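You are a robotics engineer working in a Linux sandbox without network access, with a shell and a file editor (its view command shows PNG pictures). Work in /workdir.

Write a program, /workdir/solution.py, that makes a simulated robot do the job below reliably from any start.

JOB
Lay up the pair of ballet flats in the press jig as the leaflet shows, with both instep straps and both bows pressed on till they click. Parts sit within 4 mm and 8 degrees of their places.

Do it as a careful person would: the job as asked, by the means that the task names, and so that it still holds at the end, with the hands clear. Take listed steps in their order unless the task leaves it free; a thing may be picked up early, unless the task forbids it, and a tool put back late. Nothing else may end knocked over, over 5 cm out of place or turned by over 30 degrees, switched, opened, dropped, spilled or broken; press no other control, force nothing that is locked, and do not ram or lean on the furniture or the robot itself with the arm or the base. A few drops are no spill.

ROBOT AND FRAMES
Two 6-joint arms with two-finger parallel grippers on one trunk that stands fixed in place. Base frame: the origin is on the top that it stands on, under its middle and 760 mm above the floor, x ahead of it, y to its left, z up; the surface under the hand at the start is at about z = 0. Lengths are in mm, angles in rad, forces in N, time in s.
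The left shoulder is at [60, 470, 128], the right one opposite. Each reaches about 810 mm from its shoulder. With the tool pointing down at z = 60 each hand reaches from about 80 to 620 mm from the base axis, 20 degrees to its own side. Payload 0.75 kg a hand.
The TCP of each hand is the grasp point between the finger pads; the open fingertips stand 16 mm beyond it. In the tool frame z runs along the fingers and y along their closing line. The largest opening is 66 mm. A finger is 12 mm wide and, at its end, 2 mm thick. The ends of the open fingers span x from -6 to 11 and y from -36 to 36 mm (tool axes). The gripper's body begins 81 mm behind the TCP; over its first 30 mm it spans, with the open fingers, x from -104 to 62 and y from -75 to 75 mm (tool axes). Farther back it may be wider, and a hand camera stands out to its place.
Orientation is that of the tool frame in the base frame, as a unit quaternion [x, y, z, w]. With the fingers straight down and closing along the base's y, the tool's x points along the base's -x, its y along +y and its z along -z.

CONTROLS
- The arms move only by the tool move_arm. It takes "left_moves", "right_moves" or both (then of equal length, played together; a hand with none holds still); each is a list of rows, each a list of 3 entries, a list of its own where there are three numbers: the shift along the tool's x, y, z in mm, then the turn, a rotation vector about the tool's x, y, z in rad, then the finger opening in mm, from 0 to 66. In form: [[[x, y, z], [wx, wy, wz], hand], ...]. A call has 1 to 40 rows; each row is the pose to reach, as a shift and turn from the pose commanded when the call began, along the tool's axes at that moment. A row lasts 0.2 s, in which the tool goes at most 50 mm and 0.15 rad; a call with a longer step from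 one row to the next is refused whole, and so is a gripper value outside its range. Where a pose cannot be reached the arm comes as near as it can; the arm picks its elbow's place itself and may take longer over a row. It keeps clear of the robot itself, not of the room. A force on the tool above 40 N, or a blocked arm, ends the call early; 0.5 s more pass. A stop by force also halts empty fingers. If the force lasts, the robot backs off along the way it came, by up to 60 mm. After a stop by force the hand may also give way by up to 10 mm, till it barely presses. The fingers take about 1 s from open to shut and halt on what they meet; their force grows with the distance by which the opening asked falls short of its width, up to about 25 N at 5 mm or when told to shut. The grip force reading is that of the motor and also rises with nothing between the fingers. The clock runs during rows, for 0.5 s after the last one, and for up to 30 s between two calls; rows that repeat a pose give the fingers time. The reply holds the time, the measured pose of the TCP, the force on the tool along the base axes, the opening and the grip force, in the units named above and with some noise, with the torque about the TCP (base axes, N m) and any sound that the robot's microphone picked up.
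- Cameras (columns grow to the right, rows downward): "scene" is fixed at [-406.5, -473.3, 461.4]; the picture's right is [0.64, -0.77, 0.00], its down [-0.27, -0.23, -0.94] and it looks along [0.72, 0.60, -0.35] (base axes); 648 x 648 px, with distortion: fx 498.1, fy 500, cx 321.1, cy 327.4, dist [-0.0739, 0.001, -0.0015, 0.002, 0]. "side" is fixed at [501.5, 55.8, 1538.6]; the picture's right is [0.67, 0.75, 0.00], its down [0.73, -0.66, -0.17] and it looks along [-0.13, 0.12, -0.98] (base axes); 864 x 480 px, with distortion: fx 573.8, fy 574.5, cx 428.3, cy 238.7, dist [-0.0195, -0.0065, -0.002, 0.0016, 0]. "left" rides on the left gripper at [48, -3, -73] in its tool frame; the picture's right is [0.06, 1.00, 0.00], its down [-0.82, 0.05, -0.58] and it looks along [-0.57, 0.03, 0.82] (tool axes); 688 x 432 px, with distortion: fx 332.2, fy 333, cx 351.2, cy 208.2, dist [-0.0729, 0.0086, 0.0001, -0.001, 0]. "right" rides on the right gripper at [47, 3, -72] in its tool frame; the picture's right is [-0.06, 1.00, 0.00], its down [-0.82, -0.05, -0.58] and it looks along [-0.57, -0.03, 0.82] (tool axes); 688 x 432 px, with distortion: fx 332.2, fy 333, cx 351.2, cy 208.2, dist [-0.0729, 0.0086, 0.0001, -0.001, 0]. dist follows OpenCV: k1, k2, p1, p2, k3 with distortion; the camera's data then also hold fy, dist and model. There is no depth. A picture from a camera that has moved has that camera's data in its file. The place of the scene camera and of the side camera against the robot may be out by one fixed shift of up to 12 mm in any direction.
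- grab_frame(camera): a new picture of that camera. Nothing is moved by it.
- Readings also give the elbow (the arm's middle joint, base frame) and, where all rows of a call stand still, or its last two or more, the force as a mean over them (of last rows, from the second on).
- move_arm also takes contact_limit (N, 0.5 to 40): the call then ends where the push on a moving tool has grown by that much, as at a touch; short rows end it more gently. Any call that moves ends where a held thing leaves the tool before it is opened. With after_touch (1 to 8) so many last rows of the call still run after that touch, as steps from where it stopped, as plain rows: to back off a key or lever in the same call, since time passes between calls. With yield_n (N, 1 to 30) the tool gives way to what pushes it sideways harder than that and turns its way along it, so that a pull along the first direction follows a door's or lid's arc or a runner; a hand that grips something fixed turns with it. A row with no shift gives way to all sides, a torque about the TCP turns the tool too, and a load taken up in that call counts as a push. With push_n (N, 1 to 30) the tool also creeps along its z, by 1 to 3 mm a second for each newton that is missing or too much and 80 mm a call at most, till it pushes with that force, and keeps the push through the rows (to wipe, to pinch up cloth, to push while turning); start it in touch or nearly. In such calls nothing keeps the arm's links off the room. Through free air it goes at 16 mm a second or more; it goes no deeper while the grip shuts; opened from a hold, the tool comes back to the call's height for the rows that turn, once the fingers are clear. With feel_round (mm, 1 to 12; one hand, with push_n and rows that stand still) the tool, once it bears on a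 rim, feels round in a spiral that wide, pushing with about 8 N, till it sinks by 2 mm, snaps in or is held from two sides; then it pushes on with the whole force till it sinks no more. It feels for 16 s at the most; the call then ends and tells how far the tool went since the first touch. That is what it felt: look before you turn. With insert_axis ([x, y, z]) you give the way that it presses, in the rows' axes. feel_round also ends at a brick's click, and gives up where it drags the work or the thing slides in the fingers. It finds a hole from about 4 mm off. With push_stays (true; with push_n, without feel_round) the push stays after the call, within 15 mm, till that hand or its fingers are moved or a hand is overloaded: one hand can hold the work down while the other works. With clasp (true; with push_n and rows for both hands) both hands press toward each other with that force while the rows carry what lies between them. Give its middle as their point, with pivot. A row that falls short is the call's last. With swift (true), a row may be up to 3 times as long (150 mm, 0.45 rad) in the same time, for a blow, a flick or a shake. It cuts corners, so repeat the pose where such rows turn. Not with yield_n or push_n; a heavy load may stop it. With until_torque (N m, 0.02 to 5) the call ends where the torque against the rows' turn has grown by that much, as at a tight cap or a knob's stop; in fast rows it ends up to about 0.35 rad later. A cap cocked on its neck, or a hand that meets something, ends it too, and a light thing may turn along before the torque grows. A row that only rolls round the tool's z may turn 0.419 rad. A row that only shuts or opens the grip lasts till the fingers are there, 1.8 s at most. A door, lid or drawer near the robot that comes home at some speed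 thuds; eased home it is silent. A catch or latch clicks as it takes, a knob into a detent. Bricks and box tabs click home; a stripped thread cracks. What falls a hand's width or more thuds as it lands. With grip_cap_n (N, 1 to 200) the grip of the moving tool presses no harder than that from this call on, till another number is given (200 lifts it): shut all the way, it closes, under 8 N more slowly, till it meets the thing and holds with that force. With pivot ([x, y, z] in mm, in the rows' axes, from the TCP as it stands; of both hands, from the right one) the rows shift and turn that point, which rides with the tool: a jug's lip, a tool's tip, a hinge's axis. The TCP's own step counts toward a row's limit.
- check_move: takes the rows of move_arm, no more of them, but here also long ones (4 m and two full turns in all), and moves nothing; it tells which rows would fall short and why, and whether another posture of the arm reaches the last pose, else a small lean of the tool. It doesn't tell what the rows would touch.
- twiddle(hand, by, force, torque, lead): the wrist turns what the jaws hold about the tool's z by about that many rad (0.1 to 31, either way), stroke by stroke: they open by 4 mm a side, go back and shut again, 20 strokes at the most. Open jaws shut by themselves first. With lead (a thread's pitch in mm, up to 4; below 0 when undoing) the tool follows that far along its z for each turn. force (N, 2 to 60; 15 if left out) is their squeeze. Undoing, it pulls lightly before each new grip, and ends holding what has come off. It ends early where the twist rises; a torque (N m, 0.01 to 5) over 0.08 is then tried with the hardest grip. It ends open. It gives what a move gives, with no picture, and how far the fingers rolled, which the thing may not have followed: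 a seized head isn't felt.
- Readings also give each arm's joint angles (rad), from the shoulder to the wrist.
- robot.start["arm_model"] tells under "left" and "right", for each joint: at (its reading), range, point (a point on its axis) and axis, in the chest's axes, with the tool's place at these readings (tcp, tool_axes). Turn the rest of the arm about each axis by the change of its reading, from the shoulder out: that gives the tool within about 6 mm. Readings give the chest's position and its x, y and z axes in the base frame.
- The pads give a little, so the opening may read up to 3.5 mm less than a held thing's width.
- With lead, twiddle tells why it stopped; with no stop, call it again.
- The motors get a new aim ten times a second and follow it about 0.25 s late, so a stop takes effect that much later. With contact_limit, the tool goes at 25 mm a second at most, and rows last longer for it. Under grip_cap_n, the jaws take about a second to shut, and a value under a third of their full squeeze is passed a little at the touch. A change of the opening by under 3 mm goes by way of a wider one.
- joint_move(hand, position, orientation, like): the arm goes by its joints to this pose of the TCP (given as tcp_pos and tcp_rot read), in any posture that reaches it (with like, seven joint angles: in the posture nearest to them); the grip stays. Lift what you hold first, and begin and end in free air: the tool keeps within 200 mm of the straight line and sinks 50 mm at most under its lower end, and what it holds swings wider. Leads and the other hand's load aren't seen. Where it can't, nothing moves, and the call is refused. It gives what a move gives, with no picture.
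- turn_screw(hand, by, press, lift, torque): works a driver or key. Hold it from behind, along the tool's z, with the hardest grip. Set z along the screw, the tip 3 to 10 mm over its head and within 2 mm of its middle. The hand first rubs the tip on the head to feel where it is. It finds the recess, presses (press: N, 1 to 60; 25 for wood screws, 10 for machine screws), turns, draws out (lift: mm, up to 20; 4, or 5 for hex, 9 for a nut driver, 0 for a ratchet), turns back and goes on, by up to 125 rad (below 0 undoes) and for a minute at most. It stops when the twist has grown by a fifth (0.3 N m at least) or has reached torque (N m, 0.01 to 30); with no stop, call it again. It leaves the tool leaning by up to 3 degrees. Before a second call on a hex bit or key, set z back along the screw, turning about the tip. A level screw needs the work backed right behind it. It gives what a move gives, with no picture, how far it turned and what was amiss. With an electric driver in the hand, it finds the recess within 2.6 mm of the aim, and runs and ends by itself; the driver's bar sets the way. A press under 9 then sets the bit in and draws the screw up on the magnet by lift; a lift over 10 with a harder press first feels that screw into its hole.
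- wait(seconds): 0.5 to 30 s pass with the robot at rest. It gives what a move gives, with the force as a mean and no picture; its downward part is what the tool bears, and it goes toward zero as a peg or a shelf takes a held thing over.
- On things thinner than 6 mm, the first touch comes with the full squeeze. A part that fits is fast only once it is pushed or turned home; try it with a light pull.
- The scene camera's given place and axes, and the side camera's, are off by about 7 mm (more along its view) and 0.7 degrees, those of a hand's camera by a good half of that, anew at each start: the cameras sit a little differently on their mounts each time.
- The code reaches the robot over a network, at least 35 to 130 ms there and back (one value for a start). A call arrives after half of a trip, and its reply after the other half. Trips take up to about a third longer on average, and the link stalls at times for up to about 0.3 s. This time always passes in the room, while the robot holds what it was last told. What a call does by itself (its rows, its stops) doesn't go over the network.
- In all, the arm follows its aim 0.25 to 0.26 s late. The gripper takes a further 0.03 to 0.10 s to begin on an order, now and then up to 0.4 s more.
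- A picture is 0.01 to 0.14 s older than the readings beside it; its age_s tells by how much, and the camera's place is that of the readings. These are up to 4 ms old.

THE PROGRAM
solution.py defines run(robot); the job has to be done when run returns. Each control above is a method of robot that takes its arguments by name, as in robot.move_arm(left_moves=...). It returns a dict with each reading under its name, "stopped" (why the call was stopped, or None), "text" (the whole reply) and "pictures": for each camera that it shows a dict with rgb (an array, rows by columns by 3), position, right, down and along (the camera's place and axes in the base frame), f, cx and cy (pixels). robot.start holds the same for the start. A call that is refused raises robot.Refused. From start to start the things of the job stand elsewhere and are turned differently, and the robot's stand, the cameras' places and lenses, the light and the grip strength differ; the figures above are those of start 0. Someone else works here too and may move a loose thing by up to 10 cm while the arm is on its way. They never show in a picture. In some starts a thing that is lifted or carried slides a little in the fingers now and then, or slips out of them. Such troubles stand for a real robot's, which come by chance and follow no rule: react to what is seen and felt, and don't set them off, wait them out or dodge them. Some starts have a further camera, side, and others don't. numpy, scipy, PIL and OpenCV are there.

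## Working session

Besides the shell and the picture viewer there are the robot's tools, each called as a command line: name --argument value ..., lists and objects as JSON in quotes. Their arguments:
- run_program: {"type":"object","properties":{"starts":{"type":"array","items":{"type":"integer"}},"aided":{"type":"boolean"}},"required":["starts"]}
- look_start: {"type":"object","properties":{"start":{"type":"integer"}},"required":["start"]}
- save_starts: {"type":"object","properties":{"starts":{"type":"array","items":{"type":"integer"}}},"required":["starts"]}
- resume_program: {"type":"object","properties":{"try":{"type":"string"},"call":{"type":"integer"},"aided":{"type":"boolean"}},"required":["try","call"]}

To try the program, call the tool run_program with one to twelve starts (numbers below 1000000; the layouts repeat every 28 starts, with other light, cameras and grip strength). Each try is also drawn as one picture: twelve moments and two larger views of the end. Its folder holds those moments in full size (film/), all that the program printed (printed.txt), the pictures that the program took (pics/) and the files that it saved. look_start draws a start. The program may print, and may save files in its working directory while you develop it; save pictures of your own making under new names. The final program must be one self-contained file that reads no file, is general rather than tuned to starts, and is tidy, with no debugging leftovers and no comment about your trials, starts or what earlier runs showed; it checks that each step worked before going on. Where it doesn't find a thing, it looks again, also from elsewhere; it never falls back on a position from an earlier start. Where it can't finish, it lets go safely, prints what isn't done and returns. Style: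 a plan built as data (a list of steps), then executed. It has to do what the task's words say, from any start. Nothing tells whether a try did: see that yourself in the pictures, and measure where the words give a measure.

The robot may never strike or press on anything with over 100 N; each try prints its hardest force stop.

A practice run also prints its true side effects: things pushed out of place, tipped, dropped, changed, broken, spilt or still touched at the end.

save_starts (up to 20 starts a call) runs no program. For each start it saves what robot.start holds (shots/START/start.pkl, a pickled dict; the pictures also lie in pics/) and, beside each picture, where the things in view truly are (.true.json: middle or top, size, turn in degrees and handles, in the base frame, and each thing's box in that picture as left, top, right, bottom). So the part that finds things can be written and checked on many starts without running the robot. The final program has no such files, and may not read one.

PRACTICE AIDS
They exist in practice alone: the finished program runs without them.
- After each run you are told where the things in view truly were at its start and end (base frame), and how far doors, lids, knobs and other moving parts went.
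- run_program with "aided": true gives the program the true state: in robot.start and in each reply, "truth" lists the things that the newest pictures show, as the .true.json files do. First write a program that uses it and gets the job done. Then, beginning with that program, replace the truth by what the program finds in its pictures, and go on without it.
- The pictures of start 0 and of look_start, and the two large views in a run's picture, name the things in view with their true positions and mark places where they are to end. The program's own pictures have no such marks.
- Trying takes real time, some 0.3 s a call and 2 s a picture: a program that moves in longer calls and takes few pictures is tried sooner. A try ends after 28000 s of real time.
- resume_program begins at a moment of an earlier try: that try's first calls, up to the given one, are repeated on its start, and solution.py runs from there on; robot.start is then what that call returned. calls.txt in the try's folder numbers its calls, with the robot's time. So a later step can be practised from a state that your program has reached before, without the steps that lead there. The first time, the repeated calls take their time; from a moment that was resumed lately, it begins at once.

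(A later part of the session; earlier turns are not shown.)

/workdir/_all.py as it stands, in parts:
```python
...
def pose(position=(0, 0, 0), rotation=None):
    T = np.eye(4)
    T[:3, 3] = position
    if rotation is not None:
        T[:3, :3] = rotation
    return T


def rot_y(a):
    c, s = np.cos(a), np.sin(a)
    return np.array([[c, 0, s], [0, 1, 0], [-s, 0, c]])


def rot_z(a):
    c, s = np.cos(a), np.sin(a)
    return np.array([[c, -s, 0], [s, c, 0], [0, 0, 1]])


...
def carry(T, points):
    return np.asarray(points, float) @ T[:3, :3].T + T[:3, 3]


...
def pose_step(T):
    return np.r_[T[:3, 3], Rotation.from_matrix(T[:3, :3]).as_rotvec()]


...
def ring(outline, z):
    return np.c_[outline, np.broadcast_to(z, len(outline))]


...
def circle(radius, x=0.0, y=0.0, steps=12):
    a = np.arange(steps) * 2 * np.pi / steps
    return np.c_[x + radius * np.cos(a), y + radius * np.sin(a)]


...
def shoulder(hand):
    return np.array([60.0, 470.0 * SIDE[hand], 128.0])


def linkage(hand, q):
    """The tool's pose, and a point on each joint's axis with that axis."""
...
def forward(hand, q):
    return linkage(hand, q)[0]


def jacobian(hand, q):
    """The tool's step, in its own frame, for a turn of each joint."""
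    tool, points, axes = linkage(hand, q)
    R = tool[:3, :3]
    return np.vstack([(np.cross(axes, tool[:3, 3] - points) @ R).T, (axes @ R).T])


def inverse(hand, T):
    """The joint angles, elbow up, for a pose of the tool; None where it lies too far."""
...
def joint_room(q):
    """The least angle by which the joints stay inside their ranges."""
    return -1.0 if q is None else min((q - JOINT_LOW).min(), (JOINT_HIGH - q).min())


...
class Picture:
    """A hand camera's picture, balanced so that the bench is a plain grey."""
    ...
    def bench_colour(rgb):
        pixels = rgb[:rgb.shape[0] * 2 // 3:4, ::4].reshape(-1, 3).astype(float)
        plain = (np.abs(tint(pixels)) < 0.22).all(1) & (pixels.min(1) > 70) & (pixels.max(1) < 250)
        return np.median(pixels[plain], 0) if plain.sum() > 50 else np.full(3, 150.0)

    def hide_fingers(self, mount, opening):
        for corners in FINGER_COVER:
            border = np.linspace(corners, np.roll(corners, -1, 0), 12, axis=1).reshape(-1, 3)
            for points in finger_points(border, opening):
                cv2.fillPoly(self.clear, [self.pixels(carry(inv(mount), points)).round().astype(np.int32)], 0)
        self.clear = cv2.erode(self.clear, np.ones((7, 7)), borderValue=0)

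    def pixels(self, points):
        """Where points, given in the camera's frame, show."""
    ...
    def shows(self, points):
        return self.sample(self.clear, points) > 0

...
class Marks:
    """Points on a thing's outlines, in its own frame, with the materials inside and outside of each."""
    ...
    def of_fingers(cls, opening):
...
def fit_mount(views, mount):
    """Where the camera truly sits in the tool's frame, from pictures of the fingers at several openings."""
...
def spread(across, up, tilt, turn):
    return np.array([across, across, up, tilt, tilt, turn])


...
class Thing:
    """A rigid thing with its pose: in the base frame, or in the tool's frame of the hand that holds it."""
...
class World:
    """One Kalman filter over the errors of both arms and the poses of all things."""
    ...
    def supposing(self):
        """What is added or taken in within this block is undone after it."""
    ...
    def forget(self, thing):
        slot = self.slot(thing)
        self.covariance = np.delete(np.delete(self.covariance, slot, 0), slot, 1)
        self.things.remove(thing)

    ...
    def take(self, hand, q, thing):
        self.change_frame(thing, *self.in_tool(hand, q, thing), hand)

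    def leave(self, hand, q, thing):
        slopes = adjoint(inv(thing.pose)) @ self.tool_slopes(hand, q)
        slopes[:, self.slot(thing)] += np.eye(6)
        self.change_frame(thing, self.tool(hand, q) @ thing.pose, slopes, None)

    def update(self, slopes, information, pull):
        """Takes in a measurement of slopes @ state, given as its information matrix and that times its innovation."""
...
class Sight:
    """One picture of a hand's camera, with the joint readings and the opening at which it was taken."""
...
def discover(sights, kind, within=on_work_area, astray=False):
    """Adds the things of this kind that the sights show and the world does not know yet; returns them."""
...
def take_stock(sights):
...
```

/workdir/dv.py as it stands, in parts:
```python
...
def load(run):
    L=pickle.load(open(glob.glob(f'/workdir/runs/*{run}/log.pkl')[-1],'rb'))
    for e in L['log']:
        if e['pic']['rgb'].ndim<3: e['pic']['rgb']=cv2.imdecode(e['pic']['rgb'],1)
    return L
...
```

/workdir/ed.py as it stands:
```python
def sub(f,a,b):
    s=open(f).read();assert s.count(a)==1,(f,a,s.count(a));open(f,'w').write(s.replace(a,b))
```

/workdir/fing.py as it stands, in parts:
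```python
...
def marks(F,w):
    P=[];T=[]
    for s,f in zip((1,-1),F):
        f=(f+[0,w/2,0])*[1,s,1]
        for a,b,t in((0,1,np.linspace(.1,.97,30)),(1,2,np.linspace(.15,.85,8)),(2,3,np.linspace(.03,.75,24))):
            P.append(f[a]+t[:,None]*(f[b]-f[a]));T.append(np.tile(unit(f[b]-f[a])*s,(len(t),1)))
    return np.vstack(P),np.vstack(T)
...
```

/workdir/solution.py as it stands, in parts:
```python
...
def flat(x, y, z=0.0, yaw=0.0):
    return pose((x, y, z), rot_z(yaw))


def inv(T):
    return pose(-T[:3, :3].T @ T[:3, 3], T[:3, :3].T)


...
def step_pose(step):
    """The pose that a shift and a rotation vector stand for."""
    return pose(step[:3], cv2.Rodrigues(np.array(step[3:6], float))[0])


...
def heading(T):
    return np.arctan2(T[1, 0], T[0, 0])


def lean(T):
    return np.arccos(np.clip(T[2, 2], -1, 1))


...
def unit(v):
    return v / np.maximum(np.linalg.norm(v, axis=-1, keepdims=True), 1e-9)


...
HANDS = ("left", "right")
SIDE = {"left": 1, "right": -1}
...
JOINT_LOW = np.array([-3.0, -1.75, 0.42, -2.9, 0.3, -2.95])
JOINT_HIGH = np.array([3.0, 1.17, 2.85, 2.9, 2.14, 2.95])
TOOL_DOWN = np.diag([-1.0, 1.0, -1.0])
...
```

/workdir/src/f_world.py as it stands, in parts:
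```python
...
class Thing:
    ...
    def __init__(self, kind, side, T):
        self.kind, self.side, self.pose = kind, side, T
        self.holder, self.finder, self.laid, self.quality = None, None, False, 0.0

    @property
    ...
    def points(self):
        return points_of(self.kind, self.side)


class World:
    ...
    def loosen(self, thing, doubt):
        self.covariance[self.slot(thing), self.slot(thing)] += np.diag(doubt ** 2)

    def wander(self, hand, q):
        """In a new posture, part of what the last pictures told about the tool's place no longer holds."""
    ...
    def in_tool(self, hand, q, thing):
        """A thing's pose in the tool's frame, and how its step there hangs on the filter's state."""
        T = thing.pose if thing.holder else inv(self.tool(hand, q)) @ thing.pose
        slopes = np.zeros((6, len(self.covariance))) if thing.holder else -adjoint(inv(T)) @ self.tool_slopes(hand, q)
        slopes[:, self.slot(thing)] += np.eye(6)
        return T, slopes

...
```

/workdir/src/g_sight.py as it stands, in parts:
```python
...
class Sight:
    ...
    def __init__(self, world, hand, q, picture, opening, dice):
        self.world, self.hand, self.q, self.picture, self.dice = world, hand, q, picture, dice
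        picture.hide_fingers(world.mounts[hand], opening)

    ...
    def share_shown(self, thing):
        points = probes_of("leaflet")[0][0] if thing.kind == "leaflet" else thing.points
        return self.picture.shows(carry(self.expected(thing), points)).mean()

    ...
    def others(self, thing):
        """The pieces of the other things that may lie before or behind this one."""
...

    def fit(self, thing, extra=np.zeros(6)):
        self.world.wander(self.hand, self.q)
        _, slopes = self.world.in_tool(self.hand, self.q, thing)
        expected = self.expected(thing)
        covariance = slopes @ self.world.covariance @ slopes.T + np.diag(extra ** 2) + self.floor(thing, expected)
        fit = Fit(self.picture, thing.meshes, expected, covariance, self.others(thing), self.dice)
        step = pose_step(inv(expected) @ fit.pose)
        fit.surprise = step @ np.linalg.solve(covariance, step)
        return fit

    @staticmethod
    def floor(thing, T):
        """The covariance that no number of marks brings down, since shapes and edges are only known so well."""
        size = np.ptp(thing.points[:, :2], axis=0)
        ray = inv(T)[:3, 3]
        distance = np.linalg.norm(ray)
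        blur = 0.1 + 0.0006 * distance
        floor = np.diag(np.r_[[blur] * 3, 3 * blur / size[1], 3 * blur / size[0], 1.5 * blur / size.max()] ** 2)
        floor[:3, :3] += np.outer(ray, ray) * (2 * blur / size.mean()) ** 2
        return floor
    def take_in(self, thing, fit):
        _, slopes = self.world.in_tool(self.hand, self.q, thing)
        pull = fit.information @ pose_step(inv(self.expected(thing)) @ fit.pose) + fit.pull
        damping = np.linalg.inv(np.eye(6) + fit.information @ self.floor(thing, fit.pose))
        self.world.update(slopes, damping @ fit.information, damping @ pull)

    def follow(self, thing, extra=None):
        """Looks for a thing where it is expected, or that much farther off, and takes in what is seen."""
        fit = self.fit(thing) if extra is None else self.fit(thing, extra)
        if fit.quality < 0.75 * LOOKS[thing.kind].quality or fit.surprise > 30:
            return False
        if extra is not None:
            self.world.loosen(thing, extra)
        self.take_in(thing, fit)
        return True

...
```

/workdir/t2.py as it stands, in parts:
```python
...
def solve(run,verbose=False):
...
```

View /workdir/v/a.png

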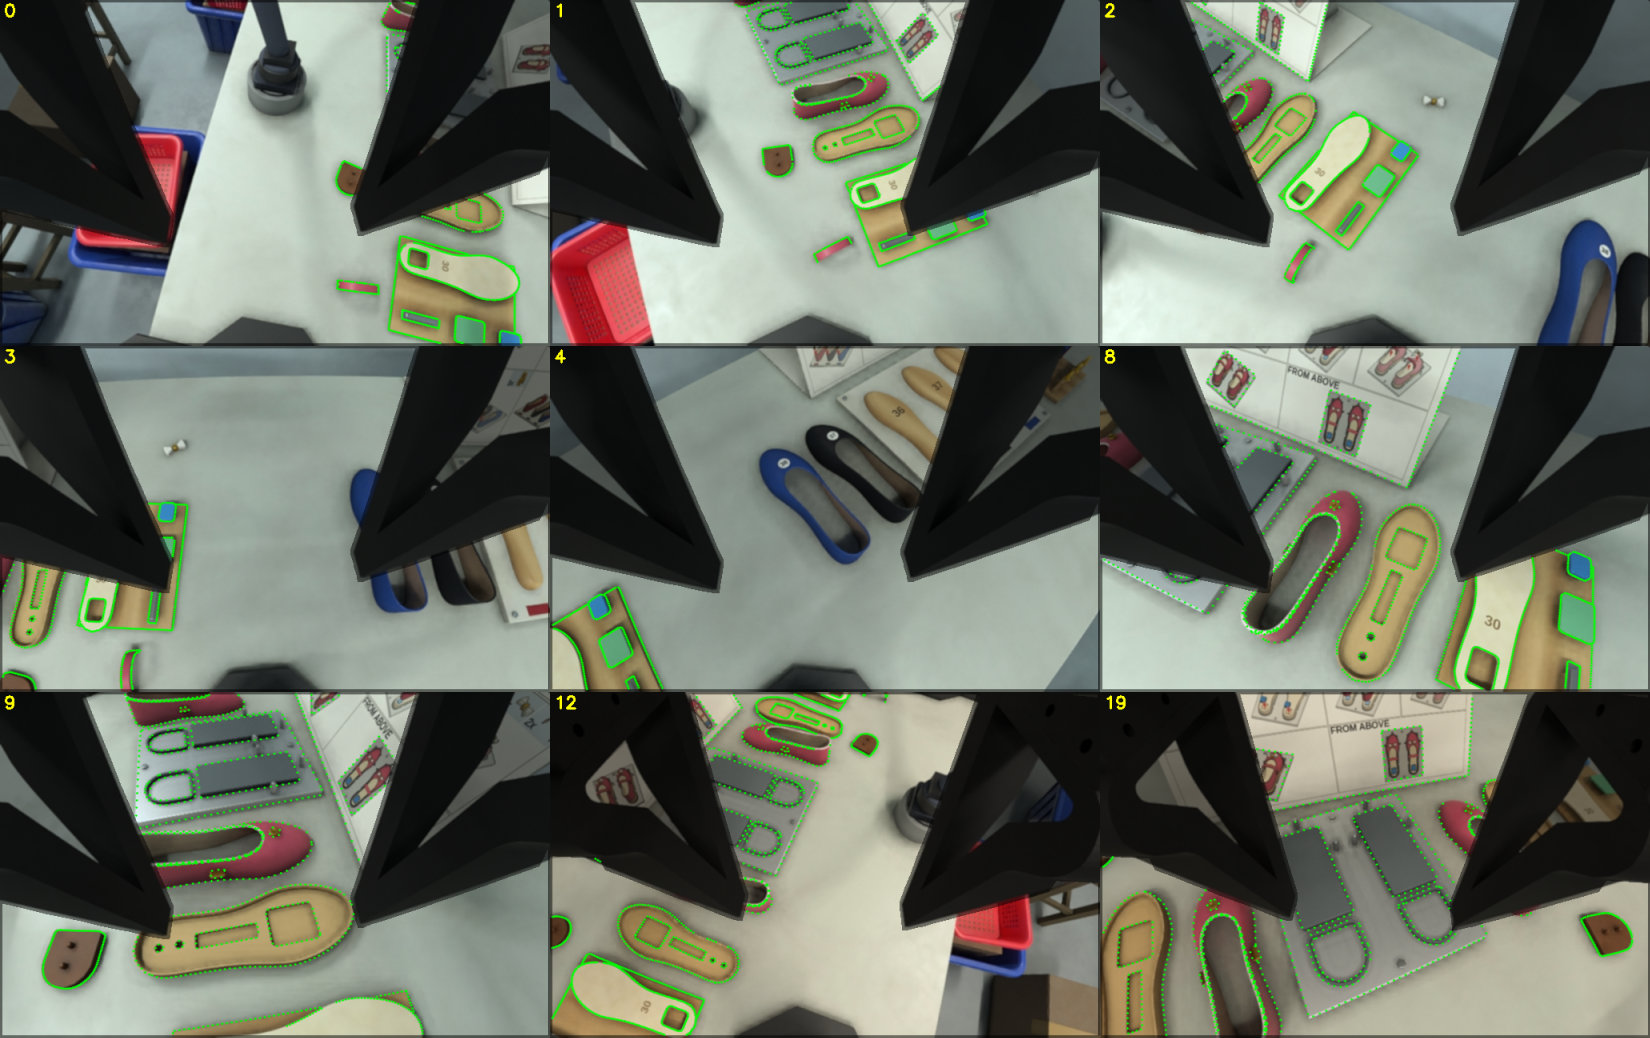

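```bash
cd /workdir; cp -r src old/src2; cat > src/i_room.py <<'E'


# ---------------------------------------------------------------- room to move

# Balls (x, y, z, radius) that enclose the gripper's body, and the finger on its +y side when shut.
BODY_BALLS = np.array([(0, 50, -102, 32), (0, -50, -102, 32), (0, 0, -105, 38), (44, 0, -88, 24), (-76, 0, -110, 34),
                       (-42, 0, -122, 34), (0, 0, -150, 42), (0, 0, -200, 45)], float)
FINGER_BALLS = np.array([(3, 0.5, 13, 3), (2, 1.5, 4, 6), (0, 4, -10, 10), (0, 8, -28, 15), (0, 12, -56, 24)], float)
TRUNK = (((0, 0, 0), (0, 0, 70), 56), ((0, 0, 70), (-60, 0, 700), 36))
EASEL_DEPTH, EASEL_HEIGHT = 175.0, 266.0


def box_distance(points, low, high):
    beyond = np.maximum(low - points, points - high)
    return np.linalg.norm(np.maximum(beyond, 0), axis=1) + np.minimum(beyond.max(1), 0)


def rod_distance(points, start, end, radius):
    start, along = np.asarray(start, float), np.subtract(end, start)
    share = np.clip((points - start) @ along / (along @ along), 0, 1)
    return np.linalg.norm(points - start - share[:, None] * along, axis=1) - radius


def thing_distance(thing, points):
    local = carry(inv(thing.pose), points)
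    if thing.kind == "leaflet":
        before = local @ [-np.cos(LEAFLET_LEAN), 0, np.sin(LEAFLET_LEAN)]
        return np.maximum(before, box_distance(local, np.array([0, -212, 0]), np.array([EASEL_DEPTH, 212, EASEL_HEIGHT])))
    return box_distance(local, thing.points.min(0), thing.points.max(0))


def placed(T, balls):
    return np.c_[carry(T, balls[:, :3]), balls[:, 3]]


def finger_balls(opening):
    one = FINGER_BALLS + [0, opening / 2, 0, 0]
    return np.vstack([one, one * [1, -1, 1, 1]])


def load_balls(thing, T):
    """A thing's bounds as a grid of balls without size, for its pose T."""
    low, high = thing.points.min(0), thing.points.max(0)
    grid = np.meshgrid(*[np.linspace(a, b, 2 + int((b - a) / 45)) for a, b in zip(low, high)], 0)
    return placed(T, np.stack(grid, -1).reshape(-1, 4))


def link_balls(hand, q):
    _, (base, _, elbow, wrist, _, _), _ = linkage(hand, q)
    return ring(np.vstack([np.linspace(base, elbow, 5), np.linspace(elbow, wrist, 5)[1:-1]]), 42)


def room_among(things, balls):
    """The least distance between balls and things, or the bench."""
    distances = [balls[:, 2]] + [thing_distance(thing, balls[:, :3]) for thing in things]
    return (np.min(distances, axis=0) - balls[:, 3]).min()


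def room_in_cell(world, hand, balls):
    """The least distance between a hand's balls and what stands tall: the trunk, the arm's own base, the easel."""
    base = shoulder(hand) * [1, 1, 0]
    distances = [rod_distance(balls[:, :3], *rod) for rod in TRUNK + ((base, base + [0, 0, 120], 58),)]
    distances += [thing_distance(thing, balls[:, :3]) for thing in world.things if thing.kind == "leaflet"]
    return (np.min(distances, axis=0) - balls[:, 3]).min()


def room_for_arm(world, hand, q, extra):
    """The same for a whole arm at these joint readings, with further balls given in its tool's frame."""
    balls = placed(world.tool(hand, q), np.vstack([BODY_BALLS, extra]))
    return room_in_cell(world, hand, np.vstack([balls, link_balls(hand, q + world.errors[hand][:6])[4:]]))
E
cat > src/j_arm.py <<'E'


# ---------------------------------------------------------------- moving an arm

FINGERTIP = np.array([3.0, 0.0, 15.7])
WIDE_OPEN = 66.0
RUN_UP = np.array([0.016, 0.02, 0.02, 0.03, 0.02, 0.03])


class Mishap(Exception):
    """A step did not go as it should, and may be tried again."""


def down(x, y, z, yaw=0.0, tilt=0.0):
    """A pose with the fingers downwards; the camera looks towards the yaw, and the tilt swings the tips that way."""
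    return pose((x, y, z), rot_z(yaw) @ rot_y(-tilt) @ TOOL_DOWN)


def raised(T, by):
    return pose(T[:3, 3] + [0, 0, by], T[:3, :3])


class Arm:
    """One arm. Its joints stick and lag, so exact poses are always approached the same way, from above."""

    def __init__(self, robot, world, hand):
        self.robot, self.world, self.hand = robot, world, hand
        self.load, self.parked, self.clicks = None, False, 0
        self.read(robot.start)
        self.command, self.lag = self.q, np.array([0, 0.004, 0.002, 0.003, 0.003, 0.002])

    def read(self, reply):
        rotation = Rotation.from_quat(reply[self.hand + "_tcp_rot"]).as_matrix()
        self.reading = pose(reply[self.hand + "_tcp_pos"], rotation)
        self.q = inverse(self.hand, self.reading)
        self.width = reply[self.hand + "_gripper_width"]
        self.push = reply[self.hand + "_wrist_force"][2]
        self.clicks += "click" in reply["text"].lower()

    @property
    def tool(self):
        return self.world.tool(self.hand, self.q)

    def joints(self, T):
        q = self.world.joints(self.hand, T)
        if joint_room(q) < -0.02:
            raise Mishap(f"a pose is out of the {self.hand} arm's reach")
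        return q

    def set_opening(self, opening):
        row = [[0, 0, 0], [0, 0, 0], float(np.clip(opening, 0, WIDE_OPEN))]
        self.read(self.robot.move_arm(**{self.hand + "_moves": [row]}))

    def send(self, q):
        T = forward(self.hand, q)
        try:
            reply = self.robot.joint_move(hand=self.hand, position=T[:3, 3].tolist(), like=np.insert(q, 2, 0).tolist(),
                                          orientation=Rotation.from_matrix(T[:3, :3]).as_quat().tolist())
        except self.robot.Refused as refusal:
            raise Mishap(f"a move was refused ({refusal})") from None
        self.read(reply)
        self.command, self.parked = q, False
        if reply["stopped"]:
            self.command = self.q
            raise Mishap(f"a move was stopped ({reply['stopped']})")

    def within_reach(self, T, radius=None):
        """The joint readings for a pose in free air, drawn towards the middle of the arm's range as far as need be."""
        out = T[:2, 3] - shoulder(self.hand)[:2]
        distance = np.linalg.norm(out)
        for r in np.linspace(min(distance, radius or distance), 300, 30):
            q = self.world.joints(self.hand, pose([*(T[:2, 3] + out * (r / distance - 1)), T[2, 3]], T[:3, :3]))
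            if q is not None:
                q[5] = np.clip(q[5], JOINT_LOW[5] + 0.01, JOINT_HIGH[5] - 0.01)
                if joint_room(q) > 0:
                    return q
        return None

    def room_on_way(self, start, end):
        """For postures along a move by the joints: by how much each keeps clear of everything."""
        balls = finger_balls(WIDE_OPEN if self.load is None else self.width)
        if self.load:
            balls = np.vstack([balls, load_balls(self.load, self.load.pose)])
        things = [thing for thing in self.world.things if not thing.holder]
        postures = np.linspace(start, end, 2 + int(np.abs(end - start).max() / 0.07))
        return np.array([min(room_for_arm(self.world, self.hand, q, balls) + 10,
                             room_among(things, placed(self.world.tool(self.hand, q), balls))) for q in postures])

    def way_is_clear(self, start, end, margin=22.0):
        room = self.room_on_way(start, end)
        ramp = np.arange(len(room)) * 5.0 - 3
        return (room >= np.minimum(margin, np.minimum(room[0] + ramp, room[-1] + ramp[::-1]))).all()

    def travel(self, goal):
        """Goes to these joint readings by the lowest way that is clear."""
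        start = self.q
        if self.way_is_clear(start, goal):
            return self.send(goal)
        ends = [self.world.tool(self.hand, q) for q in (start, goal)]
        for height, radius in ((100, None), (130, None), (170, None), (150, 380), (230, 380), (300, 300), (340, 240)):
            first, last = (self.within_reach(raised(T, max(height - T[2, 3], 0)), radius) for T in ends)
            if first is None or last is None:
                continue
            for way in ([last], [first], [first, last]):
                if all(self.way_is_clear(a, b) for a, b in zip([start] + way, way + [goal])):
                    for q in way + [goal]:
                        self.send(q)
                    return None
        raise Mishap(f"the {self.hand} arm finds no clear way")

    def go_near(self, T):
        goal = self.within_reach(T)
        if goal is None:
            raise Mishap(f"a pose is out of the {self.hand} arm's reach")
        self.travel(goal)

    def approach(self, T, from_afar=False):
        """Comes down to a pose with a short run-up in every joint, and learns by how much the joints lag there."""
        q = self.joints(T)
        back = np.linalg.solve(jacobian(self.hand, q), np.r_[T[2, :3], 0, 0, 0]) * 25
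        back[[0, 3, 5]] = 0
        back = np.clip(np.where(back < 0, -1, 1) * np.maximum(np.abs(back), RUN_UP), -0.15, 0.15)
        (self.travel if from_afar else self.send)(q + back - self.lag)
        self.send(q - self.lag)
        self.lag += (1.0 if from_afar else 0.7) * (self.q - self.command - self.lag)

    def lower(self, T, tolerance=None):
        """Goes straight down to a pose; with a tolerance, again till its height is met that well."""
        extra = 0.0
        for _ in range(4):
            self.send(self.joints(raised(T, extra)) - self.lag)
            miss = self.tool[2, 3] - T[2, 3]
            if tolerance is None or abs(miss) < tolerance:
                break
            extra = np.clip(extra - 0.8 * miss, -4, 4)
            self.rise(12)

    def rise(self, by):
        """Goes straight up, asking for as much more as the joints' friction swallows."""
        goal = self.within_reach(raised(self.world.tool(self.hand, self.command + self.lag), by + 12))
        if goal is None:
            raise Mishap(f"the {self.hand} arm cannot rise")
        self.send(goal - self.lag)

    def park(self):
        if not self.parked:
            self.go_near(down(260, 470 * SIDE[self.hand], 300))
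            self.parked = True
E
python3 - <<'E'
from ed import sub
s=open('src/g_sight.py').read()
a=s.index('    def fit(self, thing');b=s.index('    @staticmethod\n    def floor')
s=s[:a]+'''    def fit(self, thing, extra=np.zeros(6)):
        """Fits a thing near its expected pose, which may be out by an extra doubt; tells how great a surprise that is."""
        self.world.wander(self.hand, self.q)
        _, slopes = self.world.in_tool(self.hand, self.q, thing)
        expected = self.expected(thing)
        narrow = slopes @ self.world.covariance @ slopes.T + self.floor(thing, expected)
        wide = narrow + np.diag(extra ** 2)
        fit = Fit(self.picture, thing.meshes, expected, wide, self.others(thing), self.dice)
        step = pose_step(inv(expected) @ fit.pose)
        fit.surprise, fit.jump = step @ np.linalg.solve(wide, step), step @ np.linalg.solve(narrow, step)
        return fit

'''+s[b:]
a=s.index('    def follow(self')
s=s[:a]+'''    def follow(self, thing, *extras):
        """Looks for a thing where it is expected, then ever farther off, and takes in what is seen."""
        extra, fit = None, self.fit(thing)
        for doubt in extras:
            if fit.quality > LOOKS[thing.kind].quality + 0.1 and fit.surprise < 12:
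                break
            other = self.fit(thing, doubt)
            if other.surprise < 30 and (other.quality > fit.quality + 0.04 or fit.surprise > 12):
                extra, fit = doubt, other
        self.fits[thing] = fit
        if fit.quality < 0.75 * LOOKS[thing.kind].quality or fit.surprise > 30:
            return False
        if extra is not None and fit.jump > 12:
            self.world.loosen(thing, extra)
        self.take_in(thing, fit)
        return True

    def follow_all(self, but=(), most=5):
        """Follows the things that show largest."""
        things = [thing for thing in self.things if not thing.holder and not thing.covered and thing not in but]
        things = [thing for thing in things if thing.kind != "leaflet" and self.share_shown(thing) > 0.2]
        return [thing for thing in sorted(things, key=self.size_shown, reverse=True)[:most] if self.follow(thing)]
'''
s=s.replace('''        picture.hide_fingers(world''','''        self.fits = {}
        picture.hide_fingers(world''')
open('src/g_sight.py','w').write(s)
sub('src/f_world.py','''        self.holder, self.finder, self.laid, self.quality = None, None, False, 0.0
''','''        self.holder, self.finder, self.covered, self.quality = None, None, False, 0.0
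''')
E
grep -n "text" runs/005_start27/printed.txt | head -3; python3 - <<'E'
import pickle
L=pickle.load(open('/workdir/runs/009_start28/log.pkl','rb'))
print(L['log'][3]['read'])
E
```

```text
{'stopped': None, 'text': 'clock: 6.7\nleft_tcp_pos: [270.2, 228.9, 307.0]\nleft_tcp_rot: [0.002, 1.0, 0.005, -0.004]\nleft_wrist_force: [-1.5, 0.5, -0.6]\nleft_moment: [-0.03, 0.08, -0.01]\nleft_gripper_width: 66.0\nleft_gripper_force: 0.1\nleft_joint angles: [0.853, -0.093, 0.0, 1.412, -0.002, 1.836, 0.85]\nleft_elbow: [78.6, 446.0, 433.2]\nright_tcp_pos: [252.5, -468.9, 322.3]\nright_tcp_rot: [-0.002, 0.994, 0.0, -0.112]\nright_wrist_force: [5.7, -0.3, 4.1]\nright_moment: [0.02, 0.07, -0.01]\nright_gripper_width: 65.9\nright_gripper_force: 0.1\nright_joint angles: [0.005, -0.361, 0.0, 1.635, 0.0, 2.091, 0.0]\nright_elbow: [10.5, -470.4, 428.7]\nchest position: [0.1, -0.0, 128.1]\nchest axes: [[1.0, 0.0, 0.0], [0.0, 1.0, 0.0], [0.0, 0.0, 1.0]]', 'clock': 6.7, 'left_tcp_pos': [270.2, 228.9, 307.0], 'left_tcp_rot': [0.002, 1.0, 0.005, -0.004], 'left_wrist_force': [-1.5, 0.5, -0.6], 'left_moment': [-0.03, 0.08, -0.01], 'left_gripper_width': 66.0, 'left_gripper_force': 0.1, 'left_joint angles': [0.853, -0.093, 0.0, 1.412, -0.002, 1.836, 0.85], 'left_elbow': [78.6, 446.0, 433.2], 'right_tcp_pos': [252.5, -468.9, 322.3], 'right_tcp_rot': [-0.002, 0.994, 0.0, -0.112], 'right_wrist_force': [5.7, -0.3, 4.1], 'right_moment': [0.02, 0.07, -0.01], 'right_gripper_width': 65.9, 'right_gripper_force': 0.1, 'right_joint angles': [0.005, -0.361, 0.0, 1.635, 0.0, 2.091, 0.0], 'right_elbow': [10.5, -470.4, 428.7], 'chest position': [0.1, -0.0, 128.1], 'chest axes': [[1.0, 0.0, 0.0], [0.0, 1.0, 0.0], [0.0, 0.0, 1.0]]}
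```

```bash
cd /workdir; cat > src/k_grips.py <<'E'


# ---------------------------------------------------------------- where parts go and how they are held

# For each kind: what it lies on, its place there for the left shoe, and the height below which no fingertip can go.
Seat = collections.namedtuple("Seat", "base x y z stop")
SEATS = {
    "heel": Seat("jig", NEST[0] - 70, NEST[1], PLATE_TOP, 13.7),
    "sole": Seat("jig", NEST[0], NEST[1], 18.0, PAD_TOP),
    "shank": Seat("sole", -18.9, -0.3, 3.2, SOLE_FLOOR),
    "cushion": Seat("sole", 41.1, -0.4, 3.2, SOLE_FLOOR),
    "insole": Seat("sole", 0, 0, SOLE_FLOOR, 12.9),
    "gel": Seat("insole", -67.4, 0, 0, 2.7),
    "upper": Seat("sole", 0, 0, 9.3, 14),
    "strap": Seat("upper", -12, 1.7, 18.3, 18.3),
    "bow": Seat("upper", 50.9, -2.2, 31.4, 28),
}

# Where the fingertips go on a left part, the turn of their closing line from its y, and the width that they meet.
# The first grip of each kind serves for laying it in; the others only for fetching it from an awkward place.
Grip = collections.namedtuple("Grip", "x y z turn width")
GRIPS = {
    "heel": [Grip(7, 0, 3.2, 0, 45.6), Grip(0, 0, 2.5, np.pi / 2, 49.6)],
    "sole": [Grip(-25, 1.8, 3.0, 0.03, 50.4)],
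    "shank": [Grip(0, 0, -0.5, 0, 11.4), Grip(0, 0, -0.5, np.pi / 2, 54)],
    "cushion": [Grip(0, 0, 0.6, 0, 33.6), Grip(0, 0, 0.3, np.pi / 2, 41.9)],
    "insole": [Grip(-25, 1.8, 0.0, 0.03, 43.1)],
    "gel": [Grip(0, 0, 2.4, 0, 23.1), Grip(0, 0, 1.5, np.pi / 2, 28.9)],
    "upper": [Grip(-30, 1.4, 10.0, 0.02, 42.0)],
    "strap": [Grip(0, 0, 4.0, 0, 54.8), Grip(0, 0, 24, np.pi / 2, 11.8)],
    "bow": [Grip(0, 0, 1.5, 0, 36.3)],
}
TILTS = np.radians([0, 8, -8, 16, -16, 26, -26])
Hold = collections.namedtuple("Hold", "cost arm grip tool")


def seat_on(base, kind, side):
    seat = SEATS[kind]
    return base.pose @ flat(seat.x, seat.y * side, seat.z)


def tool_on_part(thing, grip, flip, tilt):
    """The tool's pose in the part's frame."""
    lowest = max(grip.z, 0.2 - thing.pose[2, 3]) + 5 * abs(np.sin(tilt))
    return down(grip.x, grip.y * thing.side, lowest, grip.turn * thing.side + flip, tilt) @ pose(-FINGERTIP)


def holds_of(arm, thing, grips):
    """The ways in which an arm could take hold of a thing where it lies, each with a cost."""
    holds = []
    for grip in grips:
        for flip in (0, np.pi):
            for tilt in TILTS:
                tool = tool_on_part(thing, grip, flip, tilt)
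                cost = 6 * abs(tilt) + pose_cost(arm, thing, thing.pose @ tool, grip.width + 12)
                if cost < np.inf:
                    holds.append(Hold(cost, arm, grip, tool))
    return holds


def pose_cost(arm, thing, T, opening, among_things=True):
    """How awkward a pose of the tool is: near the end of the arm's range, or close to other things."""
    world, hand = arm.world, arm.hand
    q, above = world.joints(hand, T), world.joints(hand, raised(T, 40))
    if min(joint_room(q), joint_room(above)) < 0.03:
        return np.inf
    fingers = finger_balls(min(opening, WIDE_OPEN))
    room = min(room_for_arm(world, hand, posture, fingers) for posture in (q, above))
    if room < 4:
        return np.inf
    cost = (max(30 - room, 0) / 12) ** 2 + max(1.0 - q[2], 0) * 2 + max(q[2] - 2.5, 0) * 2
    if among_things:
        balls = placed(T, np.vstack([fingers, BODY_BALLS]))
        for other in world.things:
            if other is not thing and other.kind != "tray" and gap(other.pose, T) < 250:
                cost += max(2 - (thing_distance(other, balls[:, :3]) - balls[:, 3]).min(), 0) / 4
    return cost


def turned_ways(kind):
    return [flat(0, 0, 0, turn) for turn in ((0, np.pi) if kind in SAME_TURNED_ROUND else (0,))]


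def best_transfer(arms, thing, target, grips):
    """The cheapest hold with which one of the arms can bring a thing to a target, and the target's turn for it."""
    options = []
    for arm in arms:
        for hold in holds_of(arm, thing, grips):
            for turn in turned_ways(thing.kind):
                T = target @ turn @ hold.tool
                looking_back = (inv(target) @ T)[0, 0] > 0
                cost = hold.cost + pose_cost(arm, thing, T, hold.grip.width + 12, False) + 0.8 * looking_back
                if cost < np.inf:
                    options.append((hold._replace(cost=cost), turn))
    return min(options, key=lambda option: option[0].cost, default=None)


def misfit(thing, T, target):
    """For a thing at T: how far its corners lie from their places in plan, and how high above them."""
    corners = carry(inv(target) @ T, load_balls(thing, np.eye(4))[:, :3]) - load_balls(thing, np.eye(4))[:, :3]
    return np.linalg.norm(corners[:, :2], axis=1).max(), corners[:, 2].max()
E
cat > src/l_worker.py <<'E'


# ---------------------------------------------------------------- the work

HOVER = 15.0
NUDGED = spread(0.3, 0.1, 0.002, 0.003)
SLID = spread(2.5, 1.5, 0.04, 0.04)
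SHIFTED = spread(7, 1, 0.02, 0.15)


class Worker:
    def __init__(self, robot):
        self.robot, self.world, self.dice = robot, World(), np.random.default_rng(1)
        self.arms = {hand: Arm(robot, self.world, hand) for hand in HANDS}
        self.casts, self.given_mounts, self.laid = {}, {}, {}

    def known(self, kind):
        return [thing for thing in self.world.things if thing.kind == kind and thing not in self.laid.values()]

    def use(self, arm):
        """Gets the other arm out of the way."""
        for other in self.arms.values():
            if other is not arm:
                other.park()
        return arm

    # ------------------------------------------------------------ looking

    def snap(self, arm):
        return self.robot.grab_frame(camera=arm.hand)["pictures"][arm.hand]

    def sight_of(self, arm, picture, opening):
        q = inverse(arm.hand, picture.given_pose @ inv(self.given_mounts[arm.hand]))
        return Sight(self.world, arm.hand, q, picture, opening, self.dice)

    def look(self, arm, but=()):
        """Takes a picture, and with the known things in it makes sure of where the hand is."""
        sight = self.sight_of(arm, Picture(self.snap(arm), self.casts[arm.hand]), arm.width)
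        arm.q = sight.q
        sight.follow_all(but)
        return sight

    def look_round(self, arm):
        """Takes pictures all round an arm's base and of the middle of the bench, and finds the camera's mount."""
        side, shots = SIDE[arm.hand], []
        views = [down(*shoulder(arm.hand)[:2] + 190 * np.array([np.cos(b), np.sin(b)]), 325, b, -0.21)
                 for b in np.radians([-35, -70, -105, 0, 35, 70, 105]) * side]
        views[3:3] = [down(230, 130 * side, 200, -0.44 * side), down(310, 190 * side, 170, -1.4 * side)]
        for T in views:
            arm.go_near(T)
            shots.append((self.snap(arm), arm.reading, arm.width))
        arm.set_opening(30)
        shots.append((self.snap(arm), arm.reading, arm.width))
        arm.set_opening(WIDE_OPEN)
        self.casts[arm.hand] = cast = np.median([unit(Picture.bench_colour(data["rgb"])) for data, _, _ in shots], 0)
        pictures = [(Picture(data, cast), opening) for data, _, opening in shots]
        given = [pose_step(inv(shot[1]) @ picture.given_pose) for shot, (picture, _) in zip(shots, pictures)]
        self.given_mounts[arm.hand] = step_pose(np.mean(given, 0))
        fingers = [(pictures[k][0], Marks.of_fingers(pictures[k][1])) for k in (5, -1)]
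        self.world.mounts[arm.hand], _ = fit_mount(fingers, self.given_mounts[arm.hand])
        return [self.sight_of(arm, *entry) for entry in pictures[:-1]]

    def survey(self):
        for arm in self.arms.values():
            arm.rise(max(290 - arm.tool[2, 3], 10))
            arm.park()
        take_stock([sight for arm in self.arms.values() for sight in self.look_round(self.use(arm))])
        for kind in ("jig", "leaflet"):
            self.find(kind, 1)

    def view_of(self, arm, point, height):
        out = point[:2] - shoulder(arm.hand)[:2]
        distance = np.linalg.norm(out)
        r = np.clip(distance - 0.3 * height + 25, 170, 640 - 0.65 * height)
        tilt = np.clip(np.arctan2(distance - r + 48, height + 73) - 0.32, -0.3, 0.3)
        return down(*shoulder(arm.hand)[:2] + out * r / distance, height, np.arctan2(out[1], out[0]), tilt)

    def nearest_arm(self, point):
        return self.arms["left" if point[1] > 0 else "right"]

    def search_views(self, side, around):
        """Ever more views of the bench: first round a place where a thing was, then of all that the arms can reach."""
        if around is not None:
            arm = self.nearest_arm(around)
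            yield arm, self.view_of(arm, around, 240)
            for angle in np.arange(4) * np.pi / 2:
                yield arm, self.view_of(arm, around + 85 * np.array([np.cos(angle), np.sin(angle), 0]), 170)
        for hand in HANDS[::side]:
            for radius, bearings in ((500, range(-100, 61, 20)), (270, range(105, -106, -35))):
                for b in np.radians(bearings) * SIDE[hand]:
                    point = shoulder(hand) + radius * np.array([np.cos(b), np.sin(b), 0])
                    yield self.arms[hand], self.view_of(self.arms[hand], point, 180)

    def loose_one(self, kind, side):
        things = [thing for thing in self.known(kind) if thing.side == side or kind not in HANDED]
        return max(things, key=lambda thing: thing.pose[1, 3] * side, default=None)

    def find(self, kind, side, around=None):
        """A thing of this kind that is not laid yet; where none is known, it is searched for."""
        views = self.search_views(side, around)
        before = self.known(kind) if around is not None else []
        while self.loose_one(kind, side) is None or self.known(kind) == before:
            arm, T = next(views, (None, None))
            if arm is None:
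                break
            with contextlib.suppress(Mishap):
                self.use(arm).go_near(T)
                sight = self.look(arm)
                discover([sight], kind) or discover([sight], kind, astray=True)
        if self.loose_one(kind, side) is None:
            raise Mishap(f"no {kind} is to be seen")
        return self.loose_one(kind, side)

    def inspect(self, arm, thing, T, *doubts):
        """Looks at a thing from above the tool's pose T, and drawn back so that all of it shows."""
        size = np.ptp(thing.points[:, 0])
        arm.go_near(raised(T, 45 + 0.3 * size) @ pose((10 + 0.25 * size, 0, 0)))
        sight = self.look(arm, [thing])
        return sight.follow(thing, *doubts)

    def lose(self, thing):
        """Drops a thing from the map and searches for it round where it was."""
        around = thing.pose[:3, 3]
        self.world.forget(thing)
        self.find(thing.kind, thing.side if thing.kind in HANDED else int(np.sign(around[1]) or 1), around)
        raise Mishap(f"the {thing.kind} was not where it had been")

    # ------------------------------------------------------------ picking up and putting down

    def pick(self, thing, hold):
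        arm, grip = self.use(hold.arm), hold.grip
        if not self.inspect(arm, thing, thing.pose @ hold.tool, SLID, SHIFTED):
            self.lose(thing)
        over = max(thing.points[:, 2].max() - grip.z, 0) + HOVER - 3
        arm.approach(raised(thing.pose @ hold.tool, over), from_afar=True)
        if not self.look(arm, [thing]).follow(thing, SLID):
            self.lose(thing)
        for _ in range(4):
            if misfit(thing, arm.tool @ inv(hold.tool), thing.pose)[0] < 1.2:
                break
            arm.approach(raised(thing.pose @ hold.tool, over))
        arm.set_opening(grip.width + 12)
        arm.lower(thing.pose @ hold.tool, tolerance=0.7)
        arm.set_opening(0)
        if not -4.5 < arm.width - grip.width < 2.5:
            self.world.loosen(thing, SLID)
            raise Mishap(f"the fingers closed to {arm.width:.0f} mm on the {thing.kind}")
        self.world.take(arm.hand, arm.q, thing)
        arm.load, arm.held_width = thing, arm.width
        self.centre_between_fingers(thing, hold)
        arm.rise(35)

    def centre_between_fingers(self, thing, hold):
        across = int(hold.grip.turn > 1)
        squeezed, held = spread(0.4, 0.3, 0.015, 0.05), spread(50, 50, 1, 0.015)
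        squeezed[1 - across], held[1 - across], held[3 + across] = 2.0, 0.4, 0.02
        self.world.loosen(thing, squeezed)
        self.world.pin(thing, inv(hold.tool), held)

    def check_load(self, arm):
        if arm.width < arm.held_width - 4:
            raise Mishap(f"the {arm.load.kind} slipped out of the fingers")

    def look_with_load(self, arm):
        self.check_load(arm)
        if not self.look(arm).follow(arm.load, SLID, SHIFTED):
            raise Mishap(f"the {arm.load.kind} does not show in the fingers")

    def put(self, arm, target, floor):
        """Brings the load onto a target and down till it, or the fingertips at the height floor, can go no lower."""
        thing = arm.load

        def goal():
            T = target() @ inv(thing.pose)
            tips = carry(T, FINGERTIP + [[-5, 0, 0], [5, 0, 0]])
            return raised(T, max(floor() - tips[:, 2].min(), 0))

        def miss():
            return misfit(thing, arm.tool @ thing.pose, target())[0]

        arm.go_near(raised(goal(), 70) @ pose((25, 0, 0)))
        self.look_with_load(arm)
        arm.approach(raised(goal(), HOVER), from_afar=True)
        for attempt in range(3):
            self.look_with_load(arm)
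            for turn in range(6):
                if miss() < 0.45 + 0.06 * turn:
                    break
                arm.approach(raised(goal(), HOVER))
            arm.lower(raised(goal(), -0.6))
            self.look_with_load(arm)
            if miss() < 0.9 + 0.3 * attempt:
                return
            arm.rise(HOVER)
            arm.approach(raised(goal(), HOVER))
        raise Mishap(f"the {thing.kind} does not come to its place")

    def release(self, arm):
        thing, arm.load = arm.load, None
        if thing:
            self.world.leave(arm.hand, arm.q, thing)
        arm.set_opening(arm.width + 10)
        arm.rise(30)
        arm.set_opening(WIDE_OPEN)

    def press_home(self, arm):
        """Presses the load down, a little harder each time, till it clicks."""
        start, clicks = self.world.tool(arm.hand, arm.command + arm.lag), arm.clicks
        for depth in (3, 6, 9, 12, 15, 18):
            arm.lower(raised(start, -depth))
            if arm.clicks > clicks:
                break
        arm.lower(raised(start, 3))
        return arm.clicks > clicks

    def settle_in_map(self, thing, T):
        """Moves a thing that was let go down to where it should have come to rest."""
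        thing.pose = raised(thing.pose, T[2, 3] - thing.pose[2, 3])
        self.world.loosen(thing, spread(0.8, 0.6, 0.02, 0.02))

    def relay(self, thing, target):
        """Sets a thing down on a free spot from which an arm can bring it to its target."""
        spot, hold, turn = best_relay(list(self.arms.values()), thing, target)
        self.pick(thing, hold)
        self.put(hold.arm, lambda: spot @ turn, lambda: 0.3)
        self.release(hold.arm)
        self.settle_in_map(thing, spot)

    def lay(self, kind, side):
        seat = SEATS[kind]
        base = self.laid.get((seat.base, side)) or self.find(seat.base, side)
        thing = self.find(kind, side)
        choice = best_transfer(self.arms.values(), thing, seat_on(base, kind, side), GRIPS[kind][:1])
        if choice is None:
            self.relay(thing, seat_on(base, kind, side))
            choice = best_transfer(self.arms.values(), thing, seat_on(base, kind, side), GRIPS[kind][:1])
        (hold, turn), arm = choice, choice[0].arm

        def target():
            return seat_on(base, kind, side) @ turn

        self.pick(thing, hold)
        self.put(arm, target, lambda: target()[2, 3] - seat.z + seat.stop + 0.5)
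        if kind in ("strap", "bow"):
            print("click", self.press_home(arm))
        self.release(arm)
        self.settle_in_map(thing, target())
        self.laid[kind, side] = thing
        seen = self.inspect(arm, thing, target() @ hold.tool, SLID)
        print("laid", kind, side, seen, misfit(thing, thing.pose, target()), pose_step(inv(target()) @ thing.pose))
        for covered in {"sole": ["heel"], "insole": ["shank", "cushion"]}.get(kind, []):
            self.laid.get((covered, side), thing).covered = True
        thing.covered = False

    def recover(self):
        for arm in self.arms.values():
            if not arm.parked:
                with contextlib.suppress(Mishap):
                    self.release(arm)
E
cat >> src/k_grips.py <<'E'


def best_relay(arms, thing, target):
    """A free spot on the bench to which one arm can bring a thing, and from which one can bring it to its target."""
    world, grip = arms[0].world, GRIPS[thing.kind][0]
    others = [other for other in world.things if other is not thing]
    fetchers = [arm for arm in arms if holds_of(arm, thing, GRIPS[thing.kind])]
    layers = [arm for arm in arms if pose_cost(arm, thing, target @ tool_on_part(thing, grip, 0, 0), 0, False) < np.inf]
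    if not fetchers or not layers:
        raise Mishap(f"the {thing.kind} is out of reach")
    users = [arm for arm in fetchers if arm in layers][:1] or [fetchers[0], layers[0]]
    spots = []
    for x in range(70, 451, 20):
        for y in range(-600, 601, 20):
            distances = [np.hypot(*(shoulder(arm.hand)[:2] - (x, y))) for arm in users]
            if 220 < min(distances) and max(distances) < 570:
                for yaw in np.radians([0, 90, 180, 270]):
                    spot = flat(x, y, 0, yaw) @ flat(-grip.x, 0)
                    balls = placed(spot, np.vstack([load_balls(thing, np.eye(4)), placed(
                        tool_on_part(thing, grip, 0, 0), finger_balls(grip.width + 12))]))
                    room = min(room_in_cell(world, users[0].hand, balls),
                               min((thing_distance(other, balls[:, :3]) - balls[:, 3]).min() for other in others))
                    if room > 6:
                        spots.append((max(45 - room, 0) / 10 + max(distances) / 60, spot))
    options = []
    for cost, spot in sorted(spots, key=lambda entry: entry[0])[:24]:
        first = best_transfer(users[:1], thing, spot, GRIPS[thing.kind])
        with world.supposing():
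            thing.pose = spot
            second = best_transfer(users[-1:], thing, target, [grip])
        if first and second:
            options.append((cost + first[0].cost + second[0].cost, spot, *first))
    if not options:
        raise Mishap(f"there is no free spot at which to hand the {thing.kind} over")
    return min(options, key=lambda option: option[0])[1:]
E
cat > src/z_plan.py <<'E'


# ---------------------------------------------------------------- the plan

PLAN = [(kind, side) for kind in ("heel", "sole", "shank", "cushion", "insole", "gel", "upper", "strap", "bow")
        for side in (1, -1)]


def do_step(worker, kind, side):
    for _ in range(3):
        try:
            worker.lay(kind, side)
            return True
        except Mishap as mishap:
            print(f"{kind}: {mishap}")
            worker.recover()
    return False


def run(robot):
    worker = Worker(robot)
    worker.survey()
    for kind, side in PLAN:
        if not do_step(worker, kind, side):
            print("not done:", kind, side)
            break
    for arm in worker.arms.values():
        arm.park()
E
cat > devwrap.py <<'E'


# ================= dev only
import pickle, time, os, sys, traceback
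np.set_printoptions(precision=2, suppress=True, linewidth=220)
NAMES = {'low heel': 'heel', 'steel shank': 'shank', 'forefoot cushion': 'cushion', 'gel heel pad': 'gel', 'instep strap': 'strap', 'white bow': 'bow'}
class Spy:
    def __init__(s, robot):
        s.robot, s.start, s.Refused, s.log, s.n, s.truth, s.sight, s.npic = robot, robot.start, robot.Refused, [], 0, None, None, 0
        s.worker = None
    def __getattr__(s, name):
        if name.startswith('__'): raise AttributeError(name)
        def call(**kw):
            s.flush()
            s.n += 1
            try: r = getattr(s.robot, name)(**kw)
            except s.Refused as e:
                s.log.append((name, kw, str(e))); print('   REFUSED', s.n, name, e); raise
            if r.get('truth'): s.truth = r['truth']
            c = dict(r)
            if name == 'grab_frame':
                s.npic += 1
                c['pictures'] = {k: dict(v, rgb=cv2.imencode('.jpg', v['rgb'][..., ::-1], [1, 97, cv2.IMWRITE_JPEG_SAMPLING_FACTOR, cv2.IMWRITE_JPEG_SAMPLING_FACTOR_444])[1]) for k, v in r['pictures'].items()}
            else:
                extra = [l for l in r['text'].split('\n') if not l.startswith(('left_', 'right_', 'chest', 'clock', 'left joints', 'right joints', 'truth'))]
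                if extra or r['stopped']: print('   !!', s.n, name, r['stopped'], extra)
            s.log.append((name, kw, c))
            return r
        return call
    def flush(s):
        if s.sight is not None:
            S, n, tag = s.sight; s.sight = None
            print(f'   pic{n} c{s.n} {tag} ' + ' '.join(f"{t.kind}{'*' if t.holder else ''}:{f.quality:.2f}/{f.count}/{f.surprise:.0f}/{f.jump:.0f}" for t, f in S.fits.items()))
            if DRAW: cv2.imwrite(f'o{n:03d}.jpg', overlay_of(S, f'{n} {tag}'), [1, 90])
def overlay_of(S, txt):
    im = np.ascontiguousarray(np.clip(S.picture.rgb[..., ::-1], 0, 255).astype(np.uint8))
    for t, f in S.fits.items():
        if f.count:
            for u in S.picture.pixels(carry(f.pose, f.marks.points))[::2]:
                cv2.circle(im, (int(u[0] * 8), int(u[1] * 8)), 5, (0, 255, 255) if t.holder else (0, 255, 0), -1, cv2.LINE_AA, 3)
    im = cv2.rotate(im, cv2.ROTATE_180); cv2.putText(im, txt, (5, 20), 0, 0.6, (0, 255, 255), 2); return im
DRAW = True
VERBOSE = True
_look, _send, _lay, _open = Worker.look, Arm.send, Worker.lay, Arm.set_opening
def look(self, arm, *a, **k):
    S = _look(self, arm, *a, **k); self.robot.sight = (S, self.robot.npic, sys._getframe(1).f_code.co_name + '<' + sys._getframe(2).f_code.co_name); return S
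def send(self, q):
    try: _send(self, q)
    finally:
        if VERBOSE:
            T = self.tool; want = self.world.tool(self.hand, q + self.lag)
            print(f'     c{self.robot.n} {self.hand[0]} {sys._getframe(1).f_code.co_name:8s} tip', carry(T, FINGERTIP).round(1), 'off', (T[:3, 3] - want[:3, 3]).round(1), 'lag', ((self.q - q) * 1000).round().astype(int), f'F{self.push:.0f} w{self.width:.1f}')
def opening(self, w):
    T0 = self.tool; _open(self, w)
    if VERBOSE: print(f'     c{self.robot.n} open {w:.0f} -> {self.width:.1f} moved', (self.tool[:3, 3] - T0[:3, 3]).round(1), f'F{self.push:.0f}')
Worker.look, Arm.send, Arm.set_opening = look, send, opening
def true_things(truth):
    out = []
    for t in truth or []:
        n = t['name']; k = NAMES.get(n) or n.split()[-1]
        out.append((k, t))
    return out
def show_truth(w, kind, side):
    t = w.laid.get((kind, side))
    if t is None or not w.robot.truth: return
    c = [e for k, e in true_things(w.robot.truth) if k == kind]
    if c:
        e = min(c, key=lambda e: np.hypot(*(np.array(e['centre'][:2]) - t.pose[:2, 3])))
        print('   TRUE', kind, e['centre'], 'yaw', e['yaw'], 'tilt', e.get('tilt'), e.get('foot_top_z'), 'est', t.pose[:3, 3].round(1), '%.1f %.1f' % (np.degrees(heading(t.pose)), np.degrees(lean(t.pose))))
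def dump(w):
    spy = w.robot
    w.robot = None
    for a in w.arms.values(): a.robot = None
    b = {'worker': {k: v for k, v in w.__dict__.items() if k not in ('world', 'arms', 'laid')},
         'world': {k: v for k, v in w.world.__dict__.items() if k != 'things'}, 'things': [t.__dict__ for t in w.world.things],
         'laid': {k: w.world.things.index(t) for k, t in w.laid.items() if t in w.world.things},
         'arms': {h: {k: v for k, v in a.__dict__.items() if k not in ('world', 'load')} for h, a in w.arms.items()}, 'n': spy.n, 'npic': spy.npic}
    b = pickle.dumps(b)
    w.robot = spy
    for a in w.arms.values(): a.robot = spy
    return b
def restore(w, b):
    b = pickle.loads(b); spy = w.robot
    w.__dict__.update(b['worker']); w.world.__dict__.update(b['world']); w.world.things = []
    for d in b['things']:
        t = Thing(d['kind'], d['side'], d['pose']); t.__dict__.update(d); w.world.things.append(t)
    w.laid = {k: w.world.things[i] for k, i in b['laid'].items()}
    for h, a in w.arms.items(): a.__dict__.update(b['arms'][h]); a.robot = spy
    w.robot = spy; spy.n, spy.npic = b['n'], b['npic']
def run(robot):
    spy = Spy(robot); w = Worker(spy); snaps = {}; t0 = time.time(); plan = PLAN[:STEPS]
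    try:
        if RESUME:
            restore(w, pickle.load(open(f'/workdir/runs/{RESUME[0]}/snaps.pkl', 'rb'))[RESUME[1]]); plan = plan[PLAN.index(RESUME[1]):]
            spy.log = [None] * spy.n
        else:
            w.survey()
            print('STOCK', *[f'{t.kind}({t.pose[0,3]:.0f},{t.pose[1,3]:.0f})q{t.quality:.2f}' for t in w.world.things])
        for kind, side in plan:
            spy.flush(); snaps[kind, side] = dump(w)
            print(f'STEP {kind} {side} call {spy.n} real {time.time() - t0:.0f} cpu {time.process_time():.0f}')
            ok = do_step(w, kind, side); spy.flush(); show_truth(w, kind, side)
            if not ok: print('not done', kind, side); break
        for arm in w.arms.values(): arm.park()
        print(f'END call {spy.n} real {time.time() - t0:.0f} cpu {time.process_time():.0f}')
    except Exception:
        print(traceback.format_exc())
    finally:
        spy.flush()
        pickle.dump(snaps, open('snaps.pkl', 'wb'))
        pickle.dump(dict(start={k: v for k, v in robot.start.items() if k != 'pictures'}, log=spy.log), open('calls.pkl', 'wb'))
_print = print
_out = open('log.txt', 'w', buffering=1)
def print(*a, **k): _print(*a, **k, file=_out)
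E
cat > mk.py <<'E'
import sys,glob
src=''.join(open(f).read() for f in sorted(glob.glob('/workdir/src/*.py')))
if sys.argv[1]=='final': open('/workdir/solution.py','w').write(src)
else:
    res=eval(sys.argv[2]) if len(sys.argv)>2 else None
    open('/workdir/solution.py','w').write(src+f'\nSTEPS={int(sys.argv[1])}\nRESUME={res!r}\n'+open('/workdir/devwrap.py').read())
E
python3 mk.py 4 && python3 -m pyflakes solution.py 2>/dev/null | head; python3 -c "import ast;ast.parse(open('solution.py').read())"
```

```text
(no output)
```

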